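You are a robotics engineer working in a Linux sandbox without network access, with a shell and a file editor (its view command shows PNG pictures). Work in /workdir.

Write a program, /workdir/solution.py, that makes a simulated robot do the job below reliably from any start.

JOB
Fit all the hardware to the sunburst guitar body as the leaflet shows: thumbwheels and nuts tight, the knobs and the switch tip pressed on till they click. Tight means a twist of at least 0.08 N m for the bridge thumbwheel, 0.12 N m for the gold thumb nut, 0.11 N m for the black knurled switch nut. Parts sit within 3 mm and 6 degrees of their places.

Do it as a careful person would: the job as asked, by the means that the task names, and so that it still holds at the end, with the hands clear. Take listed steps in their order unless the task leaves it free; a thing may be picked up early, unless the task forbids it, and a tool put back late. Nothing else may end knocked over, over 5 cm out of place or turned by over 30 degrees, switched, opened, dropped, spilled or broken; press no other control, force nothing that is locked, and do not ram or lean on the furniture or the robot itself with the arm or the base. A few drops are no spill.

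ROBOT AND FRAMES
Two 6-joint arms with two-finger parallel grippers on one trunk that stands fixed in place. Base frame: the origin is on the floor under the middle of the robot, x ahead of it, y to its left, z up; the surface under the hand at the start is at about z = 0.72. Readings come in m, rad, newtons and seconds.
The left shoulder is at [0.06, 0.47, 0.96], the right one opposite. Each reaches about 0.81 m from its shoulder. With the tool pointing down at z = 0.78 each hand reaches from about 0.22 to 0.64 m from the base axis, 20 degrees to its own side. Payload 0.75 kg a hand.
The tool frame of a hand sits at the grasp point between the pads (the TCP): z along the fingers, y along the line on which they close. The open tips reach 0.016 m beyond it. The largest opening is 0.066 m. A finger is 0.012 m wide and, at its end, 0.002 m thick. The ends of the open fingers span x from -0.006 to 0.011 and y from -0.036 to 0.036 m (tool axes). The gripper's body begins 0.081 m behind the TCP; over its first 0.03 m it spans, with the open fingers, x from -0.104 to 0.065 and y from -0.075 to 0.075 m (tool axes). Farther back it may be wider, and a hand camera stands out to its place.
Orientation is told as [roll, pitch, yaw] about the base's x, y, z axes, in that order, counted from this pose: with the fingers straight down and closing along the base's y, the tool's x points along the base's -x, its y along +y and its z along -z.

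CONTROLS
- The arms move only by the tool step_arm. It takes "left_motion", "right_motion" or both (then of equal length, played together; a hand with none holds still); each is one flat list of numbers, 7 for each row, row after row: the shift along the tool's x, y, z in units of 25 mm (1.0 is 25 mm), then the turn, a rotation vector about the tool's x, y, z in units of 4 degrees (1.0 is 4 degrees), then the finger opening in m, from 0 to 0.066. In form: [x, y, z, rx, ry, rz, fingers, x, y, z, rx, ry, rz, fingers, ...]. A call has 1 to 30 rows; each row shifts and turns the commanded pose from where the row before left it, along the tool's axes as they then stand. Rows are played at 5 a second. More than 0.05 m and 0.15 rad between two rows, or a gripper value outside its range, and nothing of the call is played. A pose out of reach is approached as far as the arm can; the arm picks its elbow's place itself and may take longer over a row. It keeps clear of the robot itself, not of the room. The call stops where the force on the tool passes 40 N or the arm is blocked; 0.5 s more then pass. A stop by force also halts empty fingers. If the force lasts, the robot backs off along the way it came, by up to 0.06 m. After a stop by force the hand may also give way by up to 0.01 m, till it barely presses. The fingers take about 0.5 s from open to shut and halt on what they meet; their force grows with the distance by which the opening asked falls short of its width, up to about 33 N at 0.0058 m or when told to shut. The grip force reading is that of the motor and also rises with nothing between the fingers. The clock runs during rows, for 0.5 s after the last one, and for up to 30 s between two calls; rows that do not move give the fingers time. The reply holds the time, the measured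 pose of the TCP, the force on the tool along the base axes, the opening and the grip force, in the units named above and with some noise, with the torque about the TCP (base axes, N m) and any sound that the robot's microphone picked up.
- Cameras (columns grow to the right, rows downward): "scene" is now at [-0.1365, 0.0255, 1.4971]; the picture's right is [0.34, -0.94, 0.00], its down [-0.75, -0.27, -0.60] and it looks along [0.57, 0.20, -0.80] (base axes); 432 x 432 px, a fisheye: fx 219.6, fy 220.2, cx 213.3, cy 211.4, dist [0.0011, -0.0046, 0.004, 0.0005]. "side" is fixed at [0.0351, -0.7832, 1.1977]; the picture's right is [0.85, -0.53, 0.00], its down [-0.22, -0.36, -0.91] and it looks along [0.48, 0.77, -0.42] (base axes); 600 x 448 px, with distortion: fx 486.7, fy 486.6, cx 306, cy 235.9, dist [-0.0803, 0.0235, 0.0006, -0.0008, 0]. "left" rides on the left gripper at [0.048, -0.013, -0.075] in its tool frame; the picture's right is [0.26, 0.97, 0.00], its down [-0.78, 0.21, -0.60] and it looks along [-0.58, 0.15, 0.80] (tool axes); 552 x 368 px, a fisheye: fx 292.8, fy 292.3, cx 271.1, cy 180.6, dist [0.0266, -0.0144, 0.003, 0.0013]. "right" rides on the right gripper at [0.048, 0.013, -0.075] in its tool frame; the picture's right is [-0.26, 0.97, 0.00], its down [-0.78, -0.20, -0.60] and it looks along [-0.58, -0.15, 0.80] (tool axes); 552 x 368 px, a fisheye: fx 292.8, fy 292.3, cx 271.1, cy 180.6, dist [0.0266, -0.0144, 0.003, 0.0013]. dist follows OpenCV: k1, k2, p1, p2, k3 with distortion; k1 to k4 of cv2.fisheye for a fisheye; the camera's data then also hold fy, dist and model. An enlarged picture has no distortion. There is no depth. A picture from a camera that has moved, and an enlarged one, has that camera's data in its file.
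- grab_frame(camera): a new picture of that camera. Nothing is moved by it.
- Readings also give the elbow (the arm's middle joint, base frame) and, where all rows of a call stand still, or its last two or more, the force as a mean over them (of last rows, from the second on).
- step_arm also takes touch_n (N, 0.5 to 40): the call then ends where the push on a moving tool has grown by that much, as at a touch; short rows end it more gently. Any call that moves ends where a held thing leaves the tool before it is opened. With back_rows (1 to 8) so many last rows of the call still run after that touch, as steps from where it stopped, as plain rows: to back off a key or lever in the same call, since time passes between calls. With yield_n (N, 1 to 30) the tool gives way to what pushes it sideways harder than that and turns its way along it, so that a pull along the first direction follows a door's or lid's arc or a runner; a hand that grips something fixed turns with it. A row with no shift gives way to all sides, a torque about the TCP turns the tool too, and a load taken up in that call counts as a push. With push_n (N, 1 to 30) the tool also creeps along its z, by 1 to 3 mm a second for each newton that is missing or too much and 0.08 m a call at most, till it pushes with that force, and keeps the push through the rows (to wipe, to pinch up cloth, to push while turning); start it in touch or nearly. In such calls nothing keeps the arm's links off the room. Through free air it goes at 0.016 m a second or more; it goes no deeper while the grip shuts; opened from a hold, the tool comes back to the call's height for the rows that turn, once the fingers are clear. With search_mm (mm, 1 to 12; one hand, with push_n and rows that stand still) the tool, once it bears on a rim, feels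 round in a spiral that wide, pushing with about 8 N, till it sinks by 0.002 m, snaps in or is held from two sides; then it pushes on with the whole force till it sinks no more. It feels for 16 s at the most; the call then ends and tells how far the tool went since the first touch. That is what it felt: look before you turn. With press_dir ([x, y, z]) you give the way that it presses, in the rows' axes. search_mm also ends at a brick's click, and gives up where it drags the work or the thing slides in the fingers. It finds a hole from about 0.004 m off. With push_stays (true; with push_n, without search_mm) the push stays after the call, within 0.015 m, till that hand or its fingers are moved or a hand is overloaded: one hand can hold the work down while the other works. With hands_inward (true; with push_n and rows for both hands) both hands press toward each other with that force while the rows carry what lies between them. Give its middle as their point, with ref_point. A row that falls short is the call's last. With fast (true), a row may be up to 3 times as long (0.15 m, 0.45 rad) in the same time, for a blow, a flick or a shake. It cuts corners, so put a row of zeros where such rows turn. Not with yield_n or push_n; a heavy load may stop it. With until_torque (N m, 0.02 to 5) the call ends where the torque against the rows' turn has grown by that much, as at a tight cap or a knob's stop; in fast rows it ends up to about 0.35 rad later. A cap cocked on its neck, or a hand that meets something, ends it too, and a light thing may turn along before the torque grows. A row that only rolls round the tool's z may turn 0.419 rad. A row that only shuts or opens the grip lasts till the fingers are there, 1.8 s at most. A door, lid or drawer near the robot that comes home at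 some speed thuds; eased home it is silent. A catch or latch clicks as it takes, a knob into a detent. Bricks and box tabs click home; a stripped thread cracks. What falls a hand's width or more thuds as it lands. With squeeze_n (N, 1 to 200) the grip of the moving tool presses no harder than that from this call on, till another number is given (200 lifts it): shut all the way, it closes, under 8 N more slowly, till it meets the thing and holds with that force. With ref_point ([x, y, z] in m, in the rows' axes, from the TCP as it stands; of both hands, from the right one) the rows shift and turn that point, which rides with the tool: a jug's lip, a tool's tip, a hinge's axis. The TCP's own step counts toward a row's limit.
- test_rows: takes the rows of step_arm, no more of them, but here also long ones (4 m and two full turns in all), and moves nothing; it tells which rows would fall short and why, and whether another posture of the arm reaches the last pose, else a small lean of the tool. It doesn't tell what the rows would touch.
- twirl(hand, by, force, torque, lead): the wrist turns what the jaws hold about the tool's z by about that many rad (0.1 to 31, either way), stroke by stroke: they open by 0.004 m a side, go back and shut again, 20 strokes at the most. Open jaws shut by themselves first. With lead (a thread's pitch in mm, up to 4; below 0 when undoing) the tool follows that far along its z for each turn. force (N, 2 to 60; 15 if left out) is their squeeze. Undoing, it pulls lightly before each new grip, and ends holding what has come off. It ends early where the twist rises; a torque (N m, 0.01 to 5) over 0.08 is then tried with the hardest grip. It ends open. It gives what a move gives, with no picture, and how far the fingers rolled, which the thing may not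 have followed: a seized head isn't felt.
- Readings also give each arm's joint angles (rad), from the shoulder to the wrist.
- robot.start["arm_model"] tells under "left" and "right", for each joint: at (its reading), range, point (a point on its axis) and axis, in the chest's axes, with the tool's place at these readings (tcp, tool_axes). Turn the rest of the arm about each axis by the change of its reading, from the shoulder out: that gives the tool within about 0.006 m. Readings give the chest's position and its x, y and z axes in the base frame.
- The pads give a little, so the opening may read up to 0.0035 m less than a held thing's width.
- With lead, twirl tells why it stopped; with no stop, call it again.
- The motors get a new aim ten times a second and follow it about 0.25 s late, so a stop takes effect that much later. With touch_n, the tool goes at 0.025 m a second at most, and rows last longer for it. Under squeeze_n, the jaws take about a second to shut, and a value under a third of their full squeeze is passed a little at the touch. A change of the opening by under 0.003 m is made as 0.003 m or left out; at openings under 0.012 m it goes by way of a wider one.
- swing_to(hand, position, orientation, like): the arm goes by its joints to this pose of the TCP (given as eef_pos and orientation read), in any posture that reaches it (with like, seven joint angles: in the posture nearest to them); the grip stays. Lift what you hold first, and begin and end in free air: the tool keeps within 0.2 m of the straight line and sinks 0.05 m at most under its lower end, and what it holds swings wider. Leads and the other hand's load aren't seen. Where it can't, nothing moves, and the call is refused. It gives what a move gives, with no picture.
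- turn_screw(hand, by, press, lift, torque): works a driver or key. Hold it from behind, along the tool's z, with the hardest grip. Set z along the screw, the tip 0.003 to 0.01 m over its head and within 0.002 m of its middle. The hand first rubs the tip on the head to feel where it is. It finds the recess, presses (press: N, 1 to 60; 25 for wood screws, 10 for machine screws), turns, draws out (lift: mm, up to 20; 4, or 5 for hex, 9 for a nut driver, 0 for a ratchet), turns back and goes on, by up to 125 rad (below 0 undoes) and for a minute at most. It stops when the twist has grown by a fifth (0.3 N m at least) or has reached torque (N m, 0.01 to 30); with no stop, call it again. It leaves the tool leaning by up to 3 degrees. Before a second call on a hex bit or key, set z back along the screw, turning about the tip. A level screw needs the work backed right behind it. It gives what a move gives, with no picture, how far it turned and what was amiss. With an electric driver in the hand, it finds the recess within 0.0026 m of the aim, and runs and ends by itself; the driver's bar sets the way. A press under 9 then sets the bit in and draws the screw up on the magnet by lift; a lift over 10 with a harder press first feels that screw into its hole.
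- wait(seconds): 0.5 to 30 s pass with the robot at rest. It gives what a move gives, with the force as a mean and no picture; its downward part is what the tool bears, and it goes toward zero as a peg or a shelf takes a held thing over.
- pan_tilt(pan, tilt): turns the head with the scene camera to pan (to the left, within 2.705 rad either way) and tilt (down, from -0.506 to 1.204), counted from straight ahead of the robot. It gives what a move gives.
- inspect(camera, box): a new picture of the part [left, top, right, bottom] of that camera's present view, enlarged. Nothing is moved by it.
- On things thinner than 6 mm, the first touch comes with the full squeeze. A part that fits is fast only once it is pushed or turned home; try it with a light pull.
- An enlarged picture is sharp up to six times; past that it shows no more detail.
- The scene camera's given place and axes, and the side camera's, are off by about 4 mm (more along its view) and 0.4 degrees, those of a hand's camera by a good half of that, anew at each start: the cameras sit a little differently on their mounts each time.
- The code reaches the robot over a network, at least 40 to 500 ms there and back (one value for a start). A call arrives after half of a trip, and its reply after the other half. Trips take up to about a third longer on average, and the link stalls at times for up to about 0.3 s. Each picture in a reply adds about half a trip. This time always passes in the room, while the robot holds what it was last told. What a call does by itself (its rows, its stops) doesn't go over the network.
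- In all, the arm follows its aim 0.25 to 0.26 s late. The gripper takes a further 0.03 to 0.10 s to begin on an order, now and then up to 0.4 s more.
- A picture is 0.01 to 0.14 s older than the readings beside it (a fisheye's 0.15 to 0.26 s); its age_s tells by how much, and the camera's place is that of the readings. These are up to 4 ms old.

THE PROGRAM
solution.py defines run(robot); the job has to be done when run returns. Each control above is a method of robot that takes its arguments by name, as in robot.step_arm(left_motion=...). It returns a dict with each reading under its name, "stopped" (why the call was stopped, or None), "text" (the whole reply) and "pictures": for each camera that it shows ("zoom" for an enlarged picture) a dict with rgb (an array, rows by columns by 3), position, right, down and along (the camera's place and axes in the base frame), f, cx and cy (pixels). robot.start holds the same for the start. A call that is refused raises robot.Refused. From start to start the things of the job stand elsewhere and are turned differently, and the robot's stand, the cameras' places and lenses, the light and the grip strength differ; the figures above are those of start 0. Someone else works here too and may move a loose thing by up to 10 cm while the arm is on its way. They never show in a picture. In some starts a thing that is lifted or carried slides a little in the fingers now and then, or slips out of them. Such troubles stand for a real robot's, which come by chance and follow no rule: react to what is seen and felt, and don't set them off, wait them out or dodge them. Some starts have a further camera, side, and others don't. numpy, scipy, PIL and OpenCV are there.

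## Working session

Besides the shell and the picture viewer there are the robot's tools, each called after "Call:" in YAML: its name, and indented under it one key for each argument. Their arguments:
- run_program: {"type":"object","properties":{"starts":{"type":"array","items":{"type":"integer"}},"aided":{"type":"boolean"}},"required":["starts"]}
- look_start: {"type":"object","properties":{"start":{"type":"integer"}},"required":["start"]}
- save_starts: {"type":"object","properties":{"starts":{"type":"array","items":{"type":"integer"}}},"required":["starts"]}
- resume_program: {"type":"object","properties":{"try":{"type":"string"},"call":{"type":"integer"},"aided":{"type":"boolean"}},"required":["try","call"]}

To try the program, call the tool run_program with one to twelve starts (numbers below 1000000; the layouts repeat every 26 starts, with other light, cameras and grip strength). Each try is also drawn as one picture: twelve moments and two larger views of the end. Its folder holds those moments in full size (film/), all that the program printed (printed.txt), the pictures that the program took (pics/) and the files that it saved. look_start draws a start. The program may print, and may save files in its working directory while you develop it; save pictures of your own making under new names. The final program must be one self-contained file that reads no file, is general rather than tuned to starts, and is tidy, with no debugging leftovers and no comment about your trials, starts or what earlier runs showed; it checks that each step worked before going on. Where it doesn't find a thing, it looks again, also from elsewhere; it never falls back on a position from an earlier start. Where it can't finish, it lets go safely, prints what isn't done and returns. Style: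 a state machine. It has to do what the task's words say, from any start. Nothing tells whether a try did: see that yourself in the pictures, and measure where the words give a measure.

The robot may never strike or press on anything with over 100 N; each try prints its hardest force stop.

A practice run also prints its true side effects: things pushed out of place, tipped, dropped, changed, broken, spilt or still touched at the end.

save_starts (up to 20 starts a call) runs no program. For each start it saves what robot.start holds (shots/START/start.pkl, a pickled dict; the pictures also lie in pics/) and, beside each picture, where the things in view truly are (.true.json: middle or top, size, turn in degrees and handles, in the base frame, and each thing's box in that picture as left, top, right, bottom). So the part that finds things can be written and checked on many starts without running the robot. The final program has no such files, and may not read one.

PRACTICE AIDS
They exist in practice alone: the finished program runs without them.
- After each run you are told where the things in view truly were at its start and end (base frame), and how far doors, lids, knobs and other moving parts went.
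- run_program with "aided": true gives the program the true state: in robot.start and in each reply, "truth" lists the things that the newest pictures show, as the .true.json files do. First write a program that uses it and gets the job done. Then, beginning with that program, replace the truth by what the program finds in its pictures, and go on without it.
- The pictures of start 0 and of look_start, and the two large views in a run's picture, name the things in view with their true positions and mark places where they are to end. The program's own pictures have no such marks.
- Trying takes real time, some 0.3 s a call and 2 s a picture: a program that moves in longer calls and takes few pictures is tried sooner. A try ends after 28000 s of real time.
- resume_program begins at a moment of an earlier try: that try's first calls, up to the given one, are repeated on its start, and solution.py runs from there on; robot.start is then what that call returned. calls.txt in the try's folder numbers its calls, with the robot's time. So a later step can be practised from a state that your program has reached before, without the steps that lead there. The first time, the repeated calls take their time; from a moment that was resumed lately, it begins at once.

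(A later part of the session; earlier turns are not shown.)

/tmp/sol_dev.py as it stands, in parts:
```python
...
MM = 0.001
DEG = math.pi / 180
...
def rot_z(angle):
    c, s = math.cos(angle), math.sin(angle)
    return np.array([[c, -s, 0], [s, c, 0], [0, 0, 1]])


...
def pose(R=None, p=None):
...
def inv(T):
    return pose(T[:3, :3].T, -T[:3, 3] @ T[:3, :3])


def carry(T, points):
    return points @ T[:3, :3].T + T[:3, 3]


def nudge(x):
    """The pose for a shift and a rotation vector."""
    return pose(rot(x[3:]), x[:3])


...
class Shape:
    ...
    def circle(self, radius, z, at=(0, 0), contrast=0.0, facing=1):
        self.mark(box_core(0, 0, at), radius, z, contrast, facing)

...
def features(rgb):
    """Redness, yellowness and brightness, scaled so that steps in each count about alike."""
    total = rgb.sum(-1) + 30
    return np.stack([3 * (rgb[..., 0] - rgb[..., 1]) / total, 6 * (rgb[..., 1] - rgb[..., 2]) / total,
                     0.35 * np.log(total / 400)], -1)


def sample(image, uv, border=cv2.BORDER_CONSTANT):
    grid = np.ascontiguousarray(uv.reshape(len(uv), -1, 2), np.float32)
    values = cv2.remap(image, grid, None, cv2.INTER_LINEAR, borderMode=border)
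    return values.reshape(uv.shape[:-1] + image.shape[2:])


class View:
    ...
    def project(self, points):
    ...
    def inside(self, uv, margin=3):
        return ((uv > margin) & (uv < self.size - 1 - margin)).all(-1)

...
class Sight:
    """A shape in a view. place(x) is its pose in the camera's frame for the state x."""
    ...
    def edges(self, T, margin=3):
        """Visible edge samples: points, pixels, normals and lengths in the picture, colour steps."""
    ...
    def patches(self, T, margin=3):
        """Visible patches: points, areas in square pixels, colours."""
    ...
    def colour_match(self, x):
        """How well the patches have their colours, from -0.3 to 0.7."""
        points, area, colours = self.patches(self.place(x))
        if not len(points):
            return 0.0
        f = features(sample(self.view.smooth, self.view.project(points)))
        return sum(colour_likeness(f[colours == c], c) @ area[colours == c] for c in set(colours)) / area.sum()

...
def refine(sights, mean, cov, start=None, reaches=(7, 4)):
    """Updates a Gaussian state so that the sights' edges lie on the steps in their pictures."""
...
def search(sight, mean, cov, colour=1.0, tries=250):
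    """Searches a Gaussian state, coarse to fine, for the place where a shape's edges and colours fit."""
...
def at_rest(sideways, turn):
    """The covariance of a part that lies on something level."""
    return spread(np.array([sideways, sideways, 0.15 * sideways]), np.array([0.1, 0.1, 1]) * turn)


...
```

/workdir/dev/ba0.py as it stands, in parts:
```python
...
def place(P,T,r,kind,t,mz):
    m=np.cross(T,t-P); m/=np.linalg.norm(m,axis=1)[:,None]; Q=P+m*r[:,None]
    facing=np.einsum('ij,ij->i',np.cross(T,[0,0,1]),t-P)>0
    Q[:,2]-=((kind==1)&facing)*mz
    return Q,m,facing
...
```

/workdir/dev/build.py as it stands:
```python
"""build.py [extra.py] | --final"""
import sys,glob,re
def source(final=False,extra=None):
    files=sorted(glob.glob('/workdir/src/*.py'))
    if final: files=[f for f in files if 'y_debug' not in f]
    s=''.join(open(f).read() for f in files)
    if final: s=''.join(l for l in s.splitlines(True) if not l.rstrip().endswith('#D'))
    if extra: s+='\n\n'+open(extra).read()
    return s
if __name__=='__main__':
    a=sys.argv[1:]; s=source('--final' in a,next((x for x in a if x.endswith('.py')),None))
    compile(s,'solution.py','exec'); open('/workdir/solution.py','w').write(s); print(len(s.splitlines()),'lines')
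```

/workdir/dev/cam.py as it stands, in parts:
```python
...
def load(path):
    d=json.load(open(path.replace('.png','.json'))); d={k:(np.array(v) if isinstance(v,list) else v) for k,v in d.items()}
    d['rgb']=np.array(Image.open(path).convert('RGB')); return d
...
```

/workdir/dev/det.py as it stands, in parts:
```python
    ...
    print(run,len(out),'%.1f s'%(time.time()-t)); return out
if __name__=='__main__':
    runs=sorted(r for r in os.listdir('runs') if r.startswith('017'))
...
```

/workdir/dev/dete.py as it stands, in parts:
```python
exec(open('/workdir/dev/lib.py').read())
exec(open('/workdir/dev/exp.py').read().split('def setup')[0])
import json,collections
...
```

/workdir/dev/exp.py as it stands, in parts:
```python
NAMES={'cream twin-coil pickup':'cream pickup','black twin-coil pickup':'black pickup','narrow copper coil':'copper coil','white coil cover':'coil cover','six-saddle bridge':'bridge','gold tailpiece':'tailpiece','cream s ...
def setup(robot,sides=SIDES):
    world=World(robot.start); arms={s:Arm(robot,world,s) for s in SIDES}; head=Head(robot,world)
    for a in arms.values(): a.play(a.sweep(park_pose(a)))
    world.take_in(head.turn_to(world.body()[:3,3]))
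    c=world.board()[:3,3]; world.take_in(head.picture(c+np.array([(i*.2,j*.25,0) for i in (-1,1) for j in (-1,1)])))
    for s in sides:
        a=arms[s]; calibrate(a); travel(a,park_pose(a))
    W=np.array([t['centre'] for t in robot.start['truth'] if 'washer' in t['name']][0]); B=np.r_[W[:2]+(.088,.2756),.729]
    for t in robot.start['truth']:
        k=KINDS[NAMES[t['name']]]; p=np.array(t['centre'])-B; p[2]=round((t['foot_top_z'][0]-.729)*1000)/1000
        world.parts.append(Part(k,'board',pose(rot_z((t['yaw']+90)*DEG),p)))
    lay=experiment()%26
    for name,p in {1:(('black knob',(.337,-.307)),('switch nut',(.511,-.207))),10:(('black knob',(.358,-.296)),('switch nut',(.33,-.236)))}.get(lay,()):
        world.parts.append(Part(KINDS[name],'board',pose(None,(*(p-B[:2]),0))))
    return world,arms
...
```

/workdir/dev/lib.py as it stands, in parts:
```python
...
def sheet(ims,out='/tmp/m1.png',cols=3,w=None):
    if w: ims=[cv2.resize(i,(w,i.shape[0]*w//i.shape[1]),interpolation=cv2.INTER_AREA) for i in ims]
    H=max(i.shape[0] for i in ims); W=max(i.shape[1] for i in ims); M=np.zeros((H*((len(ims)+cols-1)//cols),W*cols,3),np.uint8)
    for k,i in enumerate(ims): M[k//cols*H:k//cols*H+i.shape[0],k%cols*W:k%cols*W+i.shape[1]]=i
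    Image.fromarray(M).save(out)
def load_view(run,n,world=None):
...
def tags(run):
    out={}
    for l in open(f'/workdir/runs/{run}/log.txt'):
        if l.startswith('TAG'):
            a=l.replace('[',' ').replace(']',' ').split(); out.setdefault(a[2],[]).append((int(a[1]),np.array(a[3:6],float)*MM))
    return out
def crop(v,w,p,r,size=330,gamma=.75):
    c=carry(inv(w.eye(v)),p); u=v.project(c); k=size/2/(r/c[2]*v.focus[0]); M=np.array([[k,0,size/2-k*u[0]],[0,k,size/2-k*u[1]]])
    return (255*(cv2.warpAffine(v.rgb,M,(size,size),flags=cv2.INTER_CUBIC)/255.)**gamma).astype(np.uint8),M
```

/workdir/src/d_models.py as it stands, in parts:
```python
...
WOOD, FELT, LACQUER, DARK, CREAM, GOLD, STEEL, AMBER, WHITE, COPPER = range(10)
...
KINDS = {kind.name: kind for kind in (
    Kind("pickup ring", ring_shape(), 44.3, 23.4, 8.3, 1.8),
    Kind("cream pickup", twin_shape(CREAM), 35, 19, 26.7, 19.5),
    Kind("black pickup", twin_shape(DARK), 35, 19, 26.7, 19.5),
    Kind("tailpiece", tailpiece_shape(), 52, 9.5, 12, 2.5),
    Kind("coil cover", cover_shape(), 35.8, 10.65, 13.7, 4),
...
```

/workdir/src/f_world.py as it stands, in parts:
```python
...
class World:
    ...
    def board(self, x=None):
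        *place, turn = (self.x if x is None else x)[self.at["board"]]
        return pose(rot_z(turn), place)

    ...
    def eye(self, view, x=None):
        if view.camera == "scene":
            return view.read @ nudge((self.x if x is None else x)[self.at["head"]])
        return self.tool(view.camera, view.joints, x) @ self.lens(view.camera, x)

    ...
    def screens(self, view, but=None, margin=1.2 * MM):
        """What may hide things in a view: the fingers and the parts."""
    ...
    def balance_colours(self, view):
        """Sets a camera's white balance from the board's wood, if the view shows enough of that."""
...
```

View /tmp/m1.png

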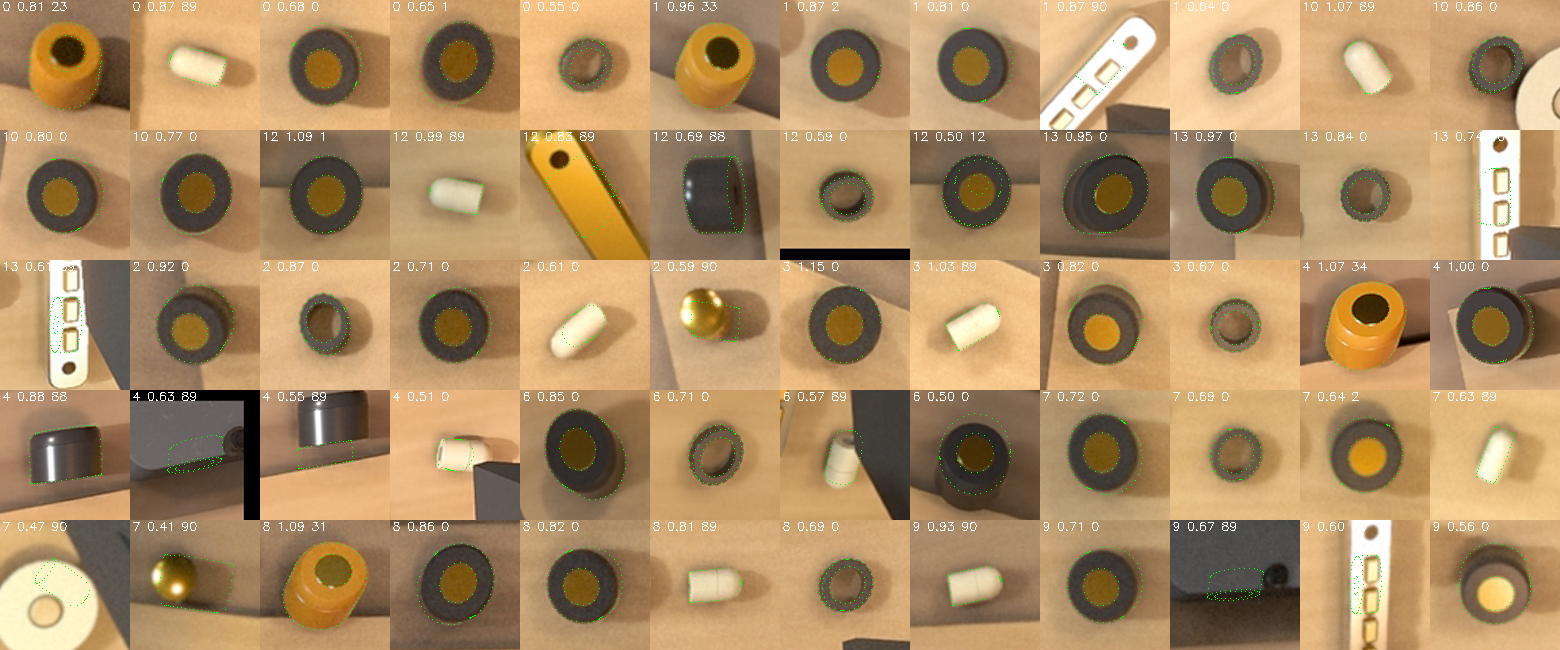

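```bash
cd /workdir && cat > /tmp/a.py <<'E'
exec(open('/workdir/dev/lib.py').read())
ims=[]
for run in sys.argv[2:]:
    for n,p in tags(run)['tile']:
        v,w=load_view(run,n); w2=load_view(run,n+1)[1]; w.x=w2.x; w.balance_colours(v)
        if v.camera==sys.argv[1]:
            im=np.clip(v.rgb*w.balance[v.camera],0,255).astype(np.uint8); ims.append(im)
sheet(ims,cols=3)
E
python3 /tmp/a.py right 017_start2 017_start9 017_start12
```

```text
(no output)
```

View /tmp/m1.png

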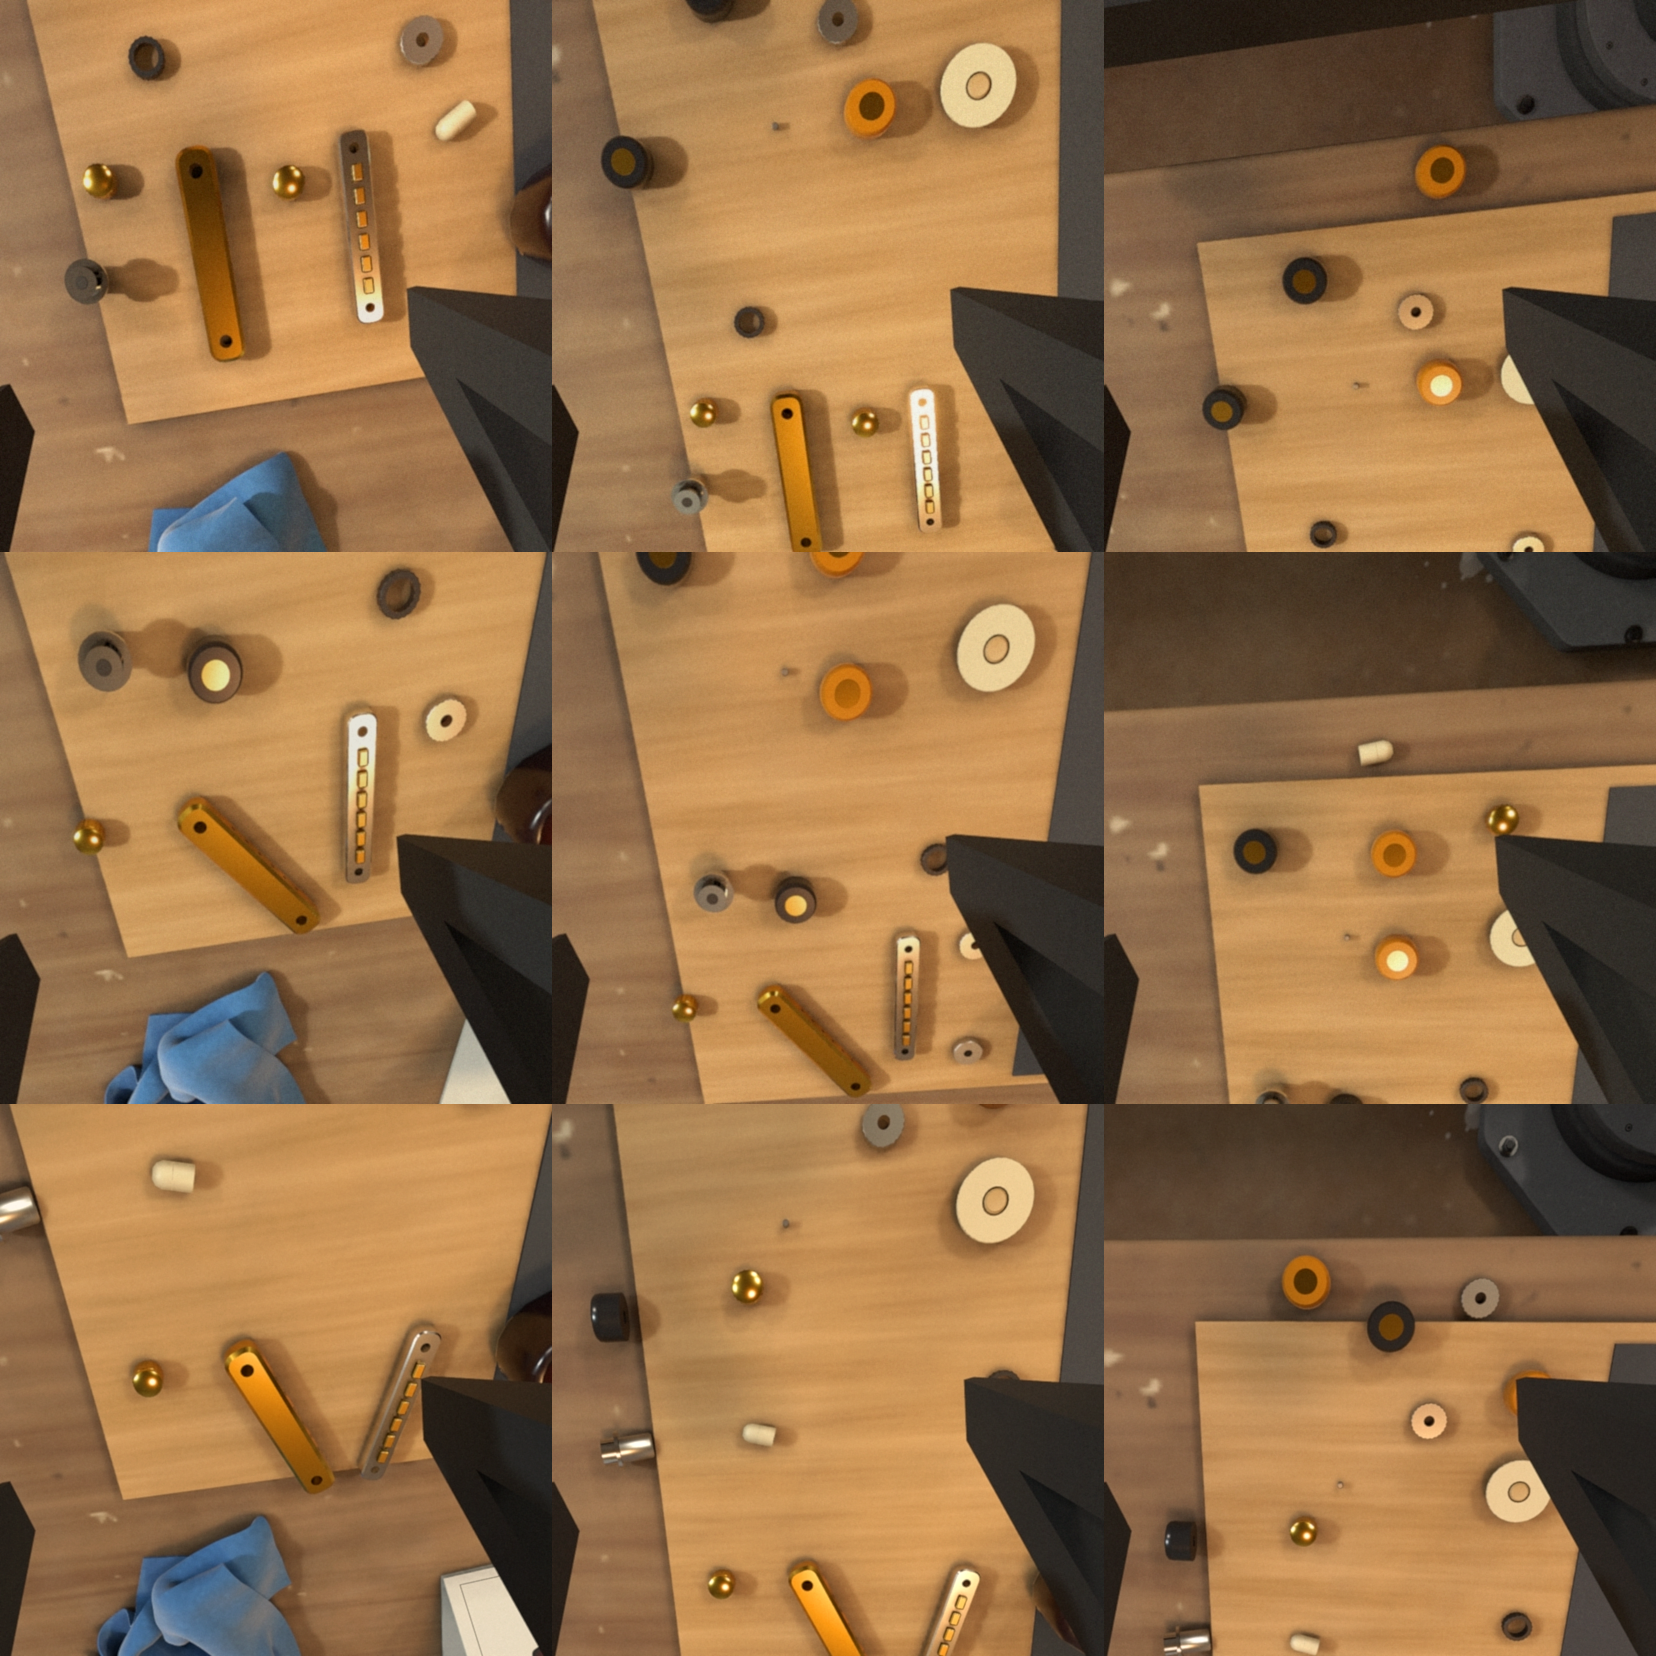

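```bash
cd /workdir && cat > dev/hits.py <<'E'
exec(open('/workdir/dev/lib.py').read())
exec(open('/workdir/dev/exp.py').read().split('def setup')[0])
import json
def truth(run):
    T={}
    for f in glob.glob('/workdir/shots/%s/pics/*true.json'%run.split('start')[1]):
        for t in json.load(open(f))['things']: T[tuple(t['centre'])]=t
    return list(T.values())
def true_fits(run,names):
    T=truth(run); W=np.array([t['centre'] for t in T if 'washer' in t['name']][0]); B=np.r_[W[:2]+(.088,.2756),.729]
    for n,p in tags(run)['tile']:
        v,w=load_view(run,n); w2=load_view(run,n+1)[1]; w.x=w2.x; w.balance_colours(v)
        for t in T:
            k=KINDS[NAMES[t['name']]]
            if k.name not in names or t['tilt']>3: continue
            q=np.array(t['centre'])-B; q[2]=round((t['foot_top_z'][0]-.729)*1000)/1000; q[0]-=.002
            P=w.board()@pose(rot_z((t['yaw']+90)*DEG),q); S=inv(w.eye(v))@P
            s=Sight(v,k.shape,lambda x,S=S:S@nudge(x),w.screens(v),.15*MM)
            if s.edges(S)[3].sum()<.9*Sight(v,k.shape,None).edges(S,-300)[3].sum() or not v.inside(v.project(S[:3,3])): continue
            c=at_rest(2.5,1.5); c[5,5]*=not k.round; c[2,2]=1e-8
            x=search(s,np.zeros(6),c,0.3); x,_=refine([s],np.zeros(6),c,x,(6,4))
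            yield v,w,k,s,x,P@nudge(x)
if __name__=='__main__':
    ims=[]
    for name in sys.argv[1].split(','):
        c=0
        for run in ['017_start%d'%i for i in (0,1,2,3,4,6,7,8,9,10,12,13)]:
            for v,w,k,s,x,P in true_fits(run,[name]):
                im,M=crop(v,w,carry(P,k.middle),k.radius*1.25,300)
                for u,h in zip(s.drawn[0],s.hits): cv2.circle(im,tuple(int(c) for c in M@np.r_[u,1]),1,(0,255,0) if h>.4 else (255,0,0),-1)
                cv2.putText(im,'%s %.2f %.2f'%(run[9:],s.match,s.colour_match(x)),(2,12),0,.5,(255,255,255)); ims.append(im); c+=1; break
            if c==5: break
    sheet(ims,cols=5)
E
python3 dev/hits.py "bridge,jack,thumb nut,black pickup,copper coil"
```

```text
(no output)
```

View /tmp/m1.png

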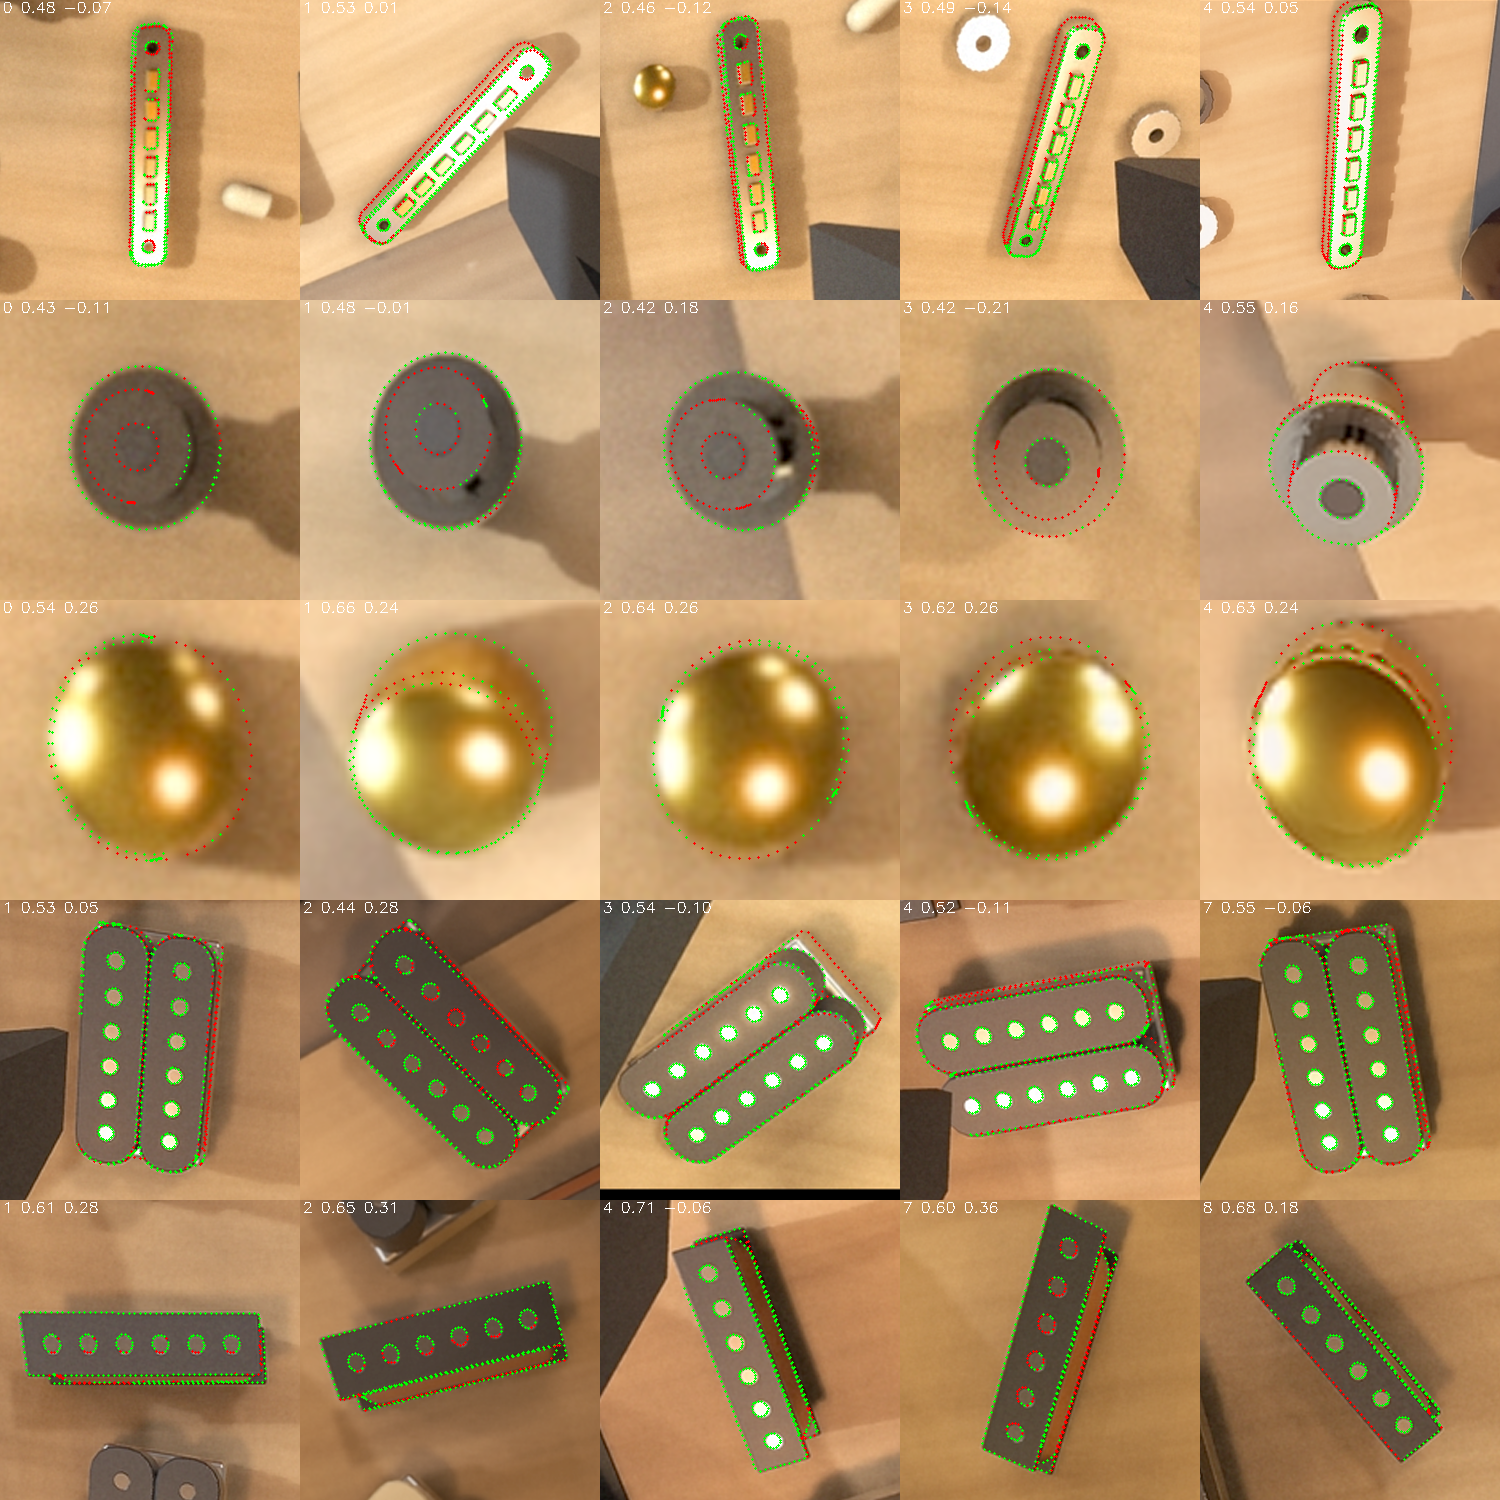

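```bash
cd /workdir && cat > /tmp/a.py <<'E'
__name__='x'
exec(open('/workdir/dev/hits.py').read())
import collections
np.set_printoptions(precision=2)
C=collections.defaultdict(list); N='WOOD FELT LACQUER DARK CREAM GOLD STEEL AMBER WHITE COPPER'.split()
for run in ['017_start%d'%i for i in (0,1,2,3,4,6,7,8,9,10,12,13)]:
    for v,w,k,s,x,P in true_fits(run,list(KINDS)):
        if s.match<.4: continue
        pts,area,col=s.patches(s.place(x)); f=features(sample(v.smooth,v.project(pts)))
        for c in set(col):
            m=col==c; i=np.random.choice(np.flatnonzero(m),60,p=area[m]/area[m].sum()); C[k.name,N[c]].append(f[i])
        a=np.linspace(0,6.28,40); ring=carry(inv(w.eye(v))@P,np.c_[np.cos(a)*(k.half[0]+.005),np.sin(a)*(k.half[1]+.005),0*a]*(1 if k.round else 1.3)); u=v.project(ring); u=u[v.inside(u)]
        if k.round: C['around','BG'].append(features(sample(v.smooth,u)))
for key in sorted(C,key=lambda k:k[1]):
    f=np.vstack(C[key]); print(str(key).ljust(30),len(C[key]),*[np.percentile(f[:,i],[5,25,50,75,95]) for i in range(3)])
pickle.dump(dict(C),open('/tmp/col.pkl','wb'))
E
python3 /tmp/a.py
```

```text
('amber knob', 'AMBER')        24 [0.47 0.6  0.66 0.69 0.73] [0.95 1.27 1.48 1.57 1.66] [-0.13 -0.06 -0.03 -0.01  0.05]
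('around', 'BG')               137 [0.27 0.33 0.35 0.38 0.47] [0.51 0.71 0.75 0.79 0.87] [-0.14 -0.05  0.01  0.03  0.06]
('copper coil', 'COPPER')      11 [0.41 0.51 0.58 0.68 0.77] [0.58 0.69 0.77 0.85 1.  ] [-0.35 -0.25 -0.18 -0.13 -0.09]
('cream pickup', 'CREAM')      14 [-0.04  0.05  0.12  0.14  0.23] [0.19 0.44 0.48 0.54 0.63] [0.03 0.16 0.2  0.22 0.27]
('pickup ring', 'CREAM')       37 [0.03 0.09 0.11 0.13 0.19] [0.3  0.45 0.48 0.52 0.59] [0.02 0.16 0.19 0.21 0.26]
('washer', 'CREAM')            17 [-0.01  0.09  0.13  0.15  0.18] [0.41 0.49 0.52 0.55 0.57] [0.1  0.14 0.15 0.16 0.17]
('black pickup', 'DARK')       12 [0.09 0.17 0.22 0.27 0.33] [0.11 0.33 0.43 0.5  0.6 ] [-0.26 -0.17 -0.12 -0.06  0.13]
('copper coil', 'DARK')        11 [0.07 0.12 0.17 0.21 0.25] [0.13 0.24 0.32 0.41 0.53] [-0.24 -0.19 -0.16 -0.07  0.1 ]
('tailpiece', 'GOLD')          20 [0.22 0.52 0.6  0.64 0.71] [0.81 1.38 1.57 1.65 1.74] [-0.26 -0.15 -0.08 -0.01  0.11]
('thumb nut', 'GOLD')          40 [0.11 0.35 0.48 0.57 0.68] [0.6  1.11 1.44 1.59 1.69] [-0.3  -0.21 -0.14 -0.05  0.14]
('bridge', 'GOLD')             16 [0.07 0.13 0.31 0.47 0.62] [0.38 0.64 0.97 1.2  1.39] [-0.22 -0.04  0.05  0.12  0.19]
('amber knob', 'GOLD')         24 [0.03 0.45 0.66 0.7  0.74] [0.48 1.31 1.63 1.68 1.8 ] [-0.32 -0.23 -0.09  0.05  0.19]
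('bridge', 'STEEL')            16 [0.01 0.06 0.19 0.32 0.42] [0.08 0.26 0.56 0.68 0.89] [-0.26 -0.04  0.09  0.18  0.22]
('jack', 'STEEL')              21 [0.1  0.17 0.21 0.27 0.32] [0.31 0.38 0.46 0.55 0.65] [-0.31 -0.2  -0.11 -0.04  0.02]
('thumbwheel', 'STEEL')        35 [-0.    0.05  0.22  0.27  0.32] [-0.04  0.27  0.46  0.59  0.66] [-0.11  0.01  0.1   0.17  0.22]
('coil cover', 'WHITE')        11 [-0.02  0.04  0.05  0.09  0.14] [0.05 0.17 0.21 0.25 0.42] [0.12 0.19 0.22 0.25 0.27]
```

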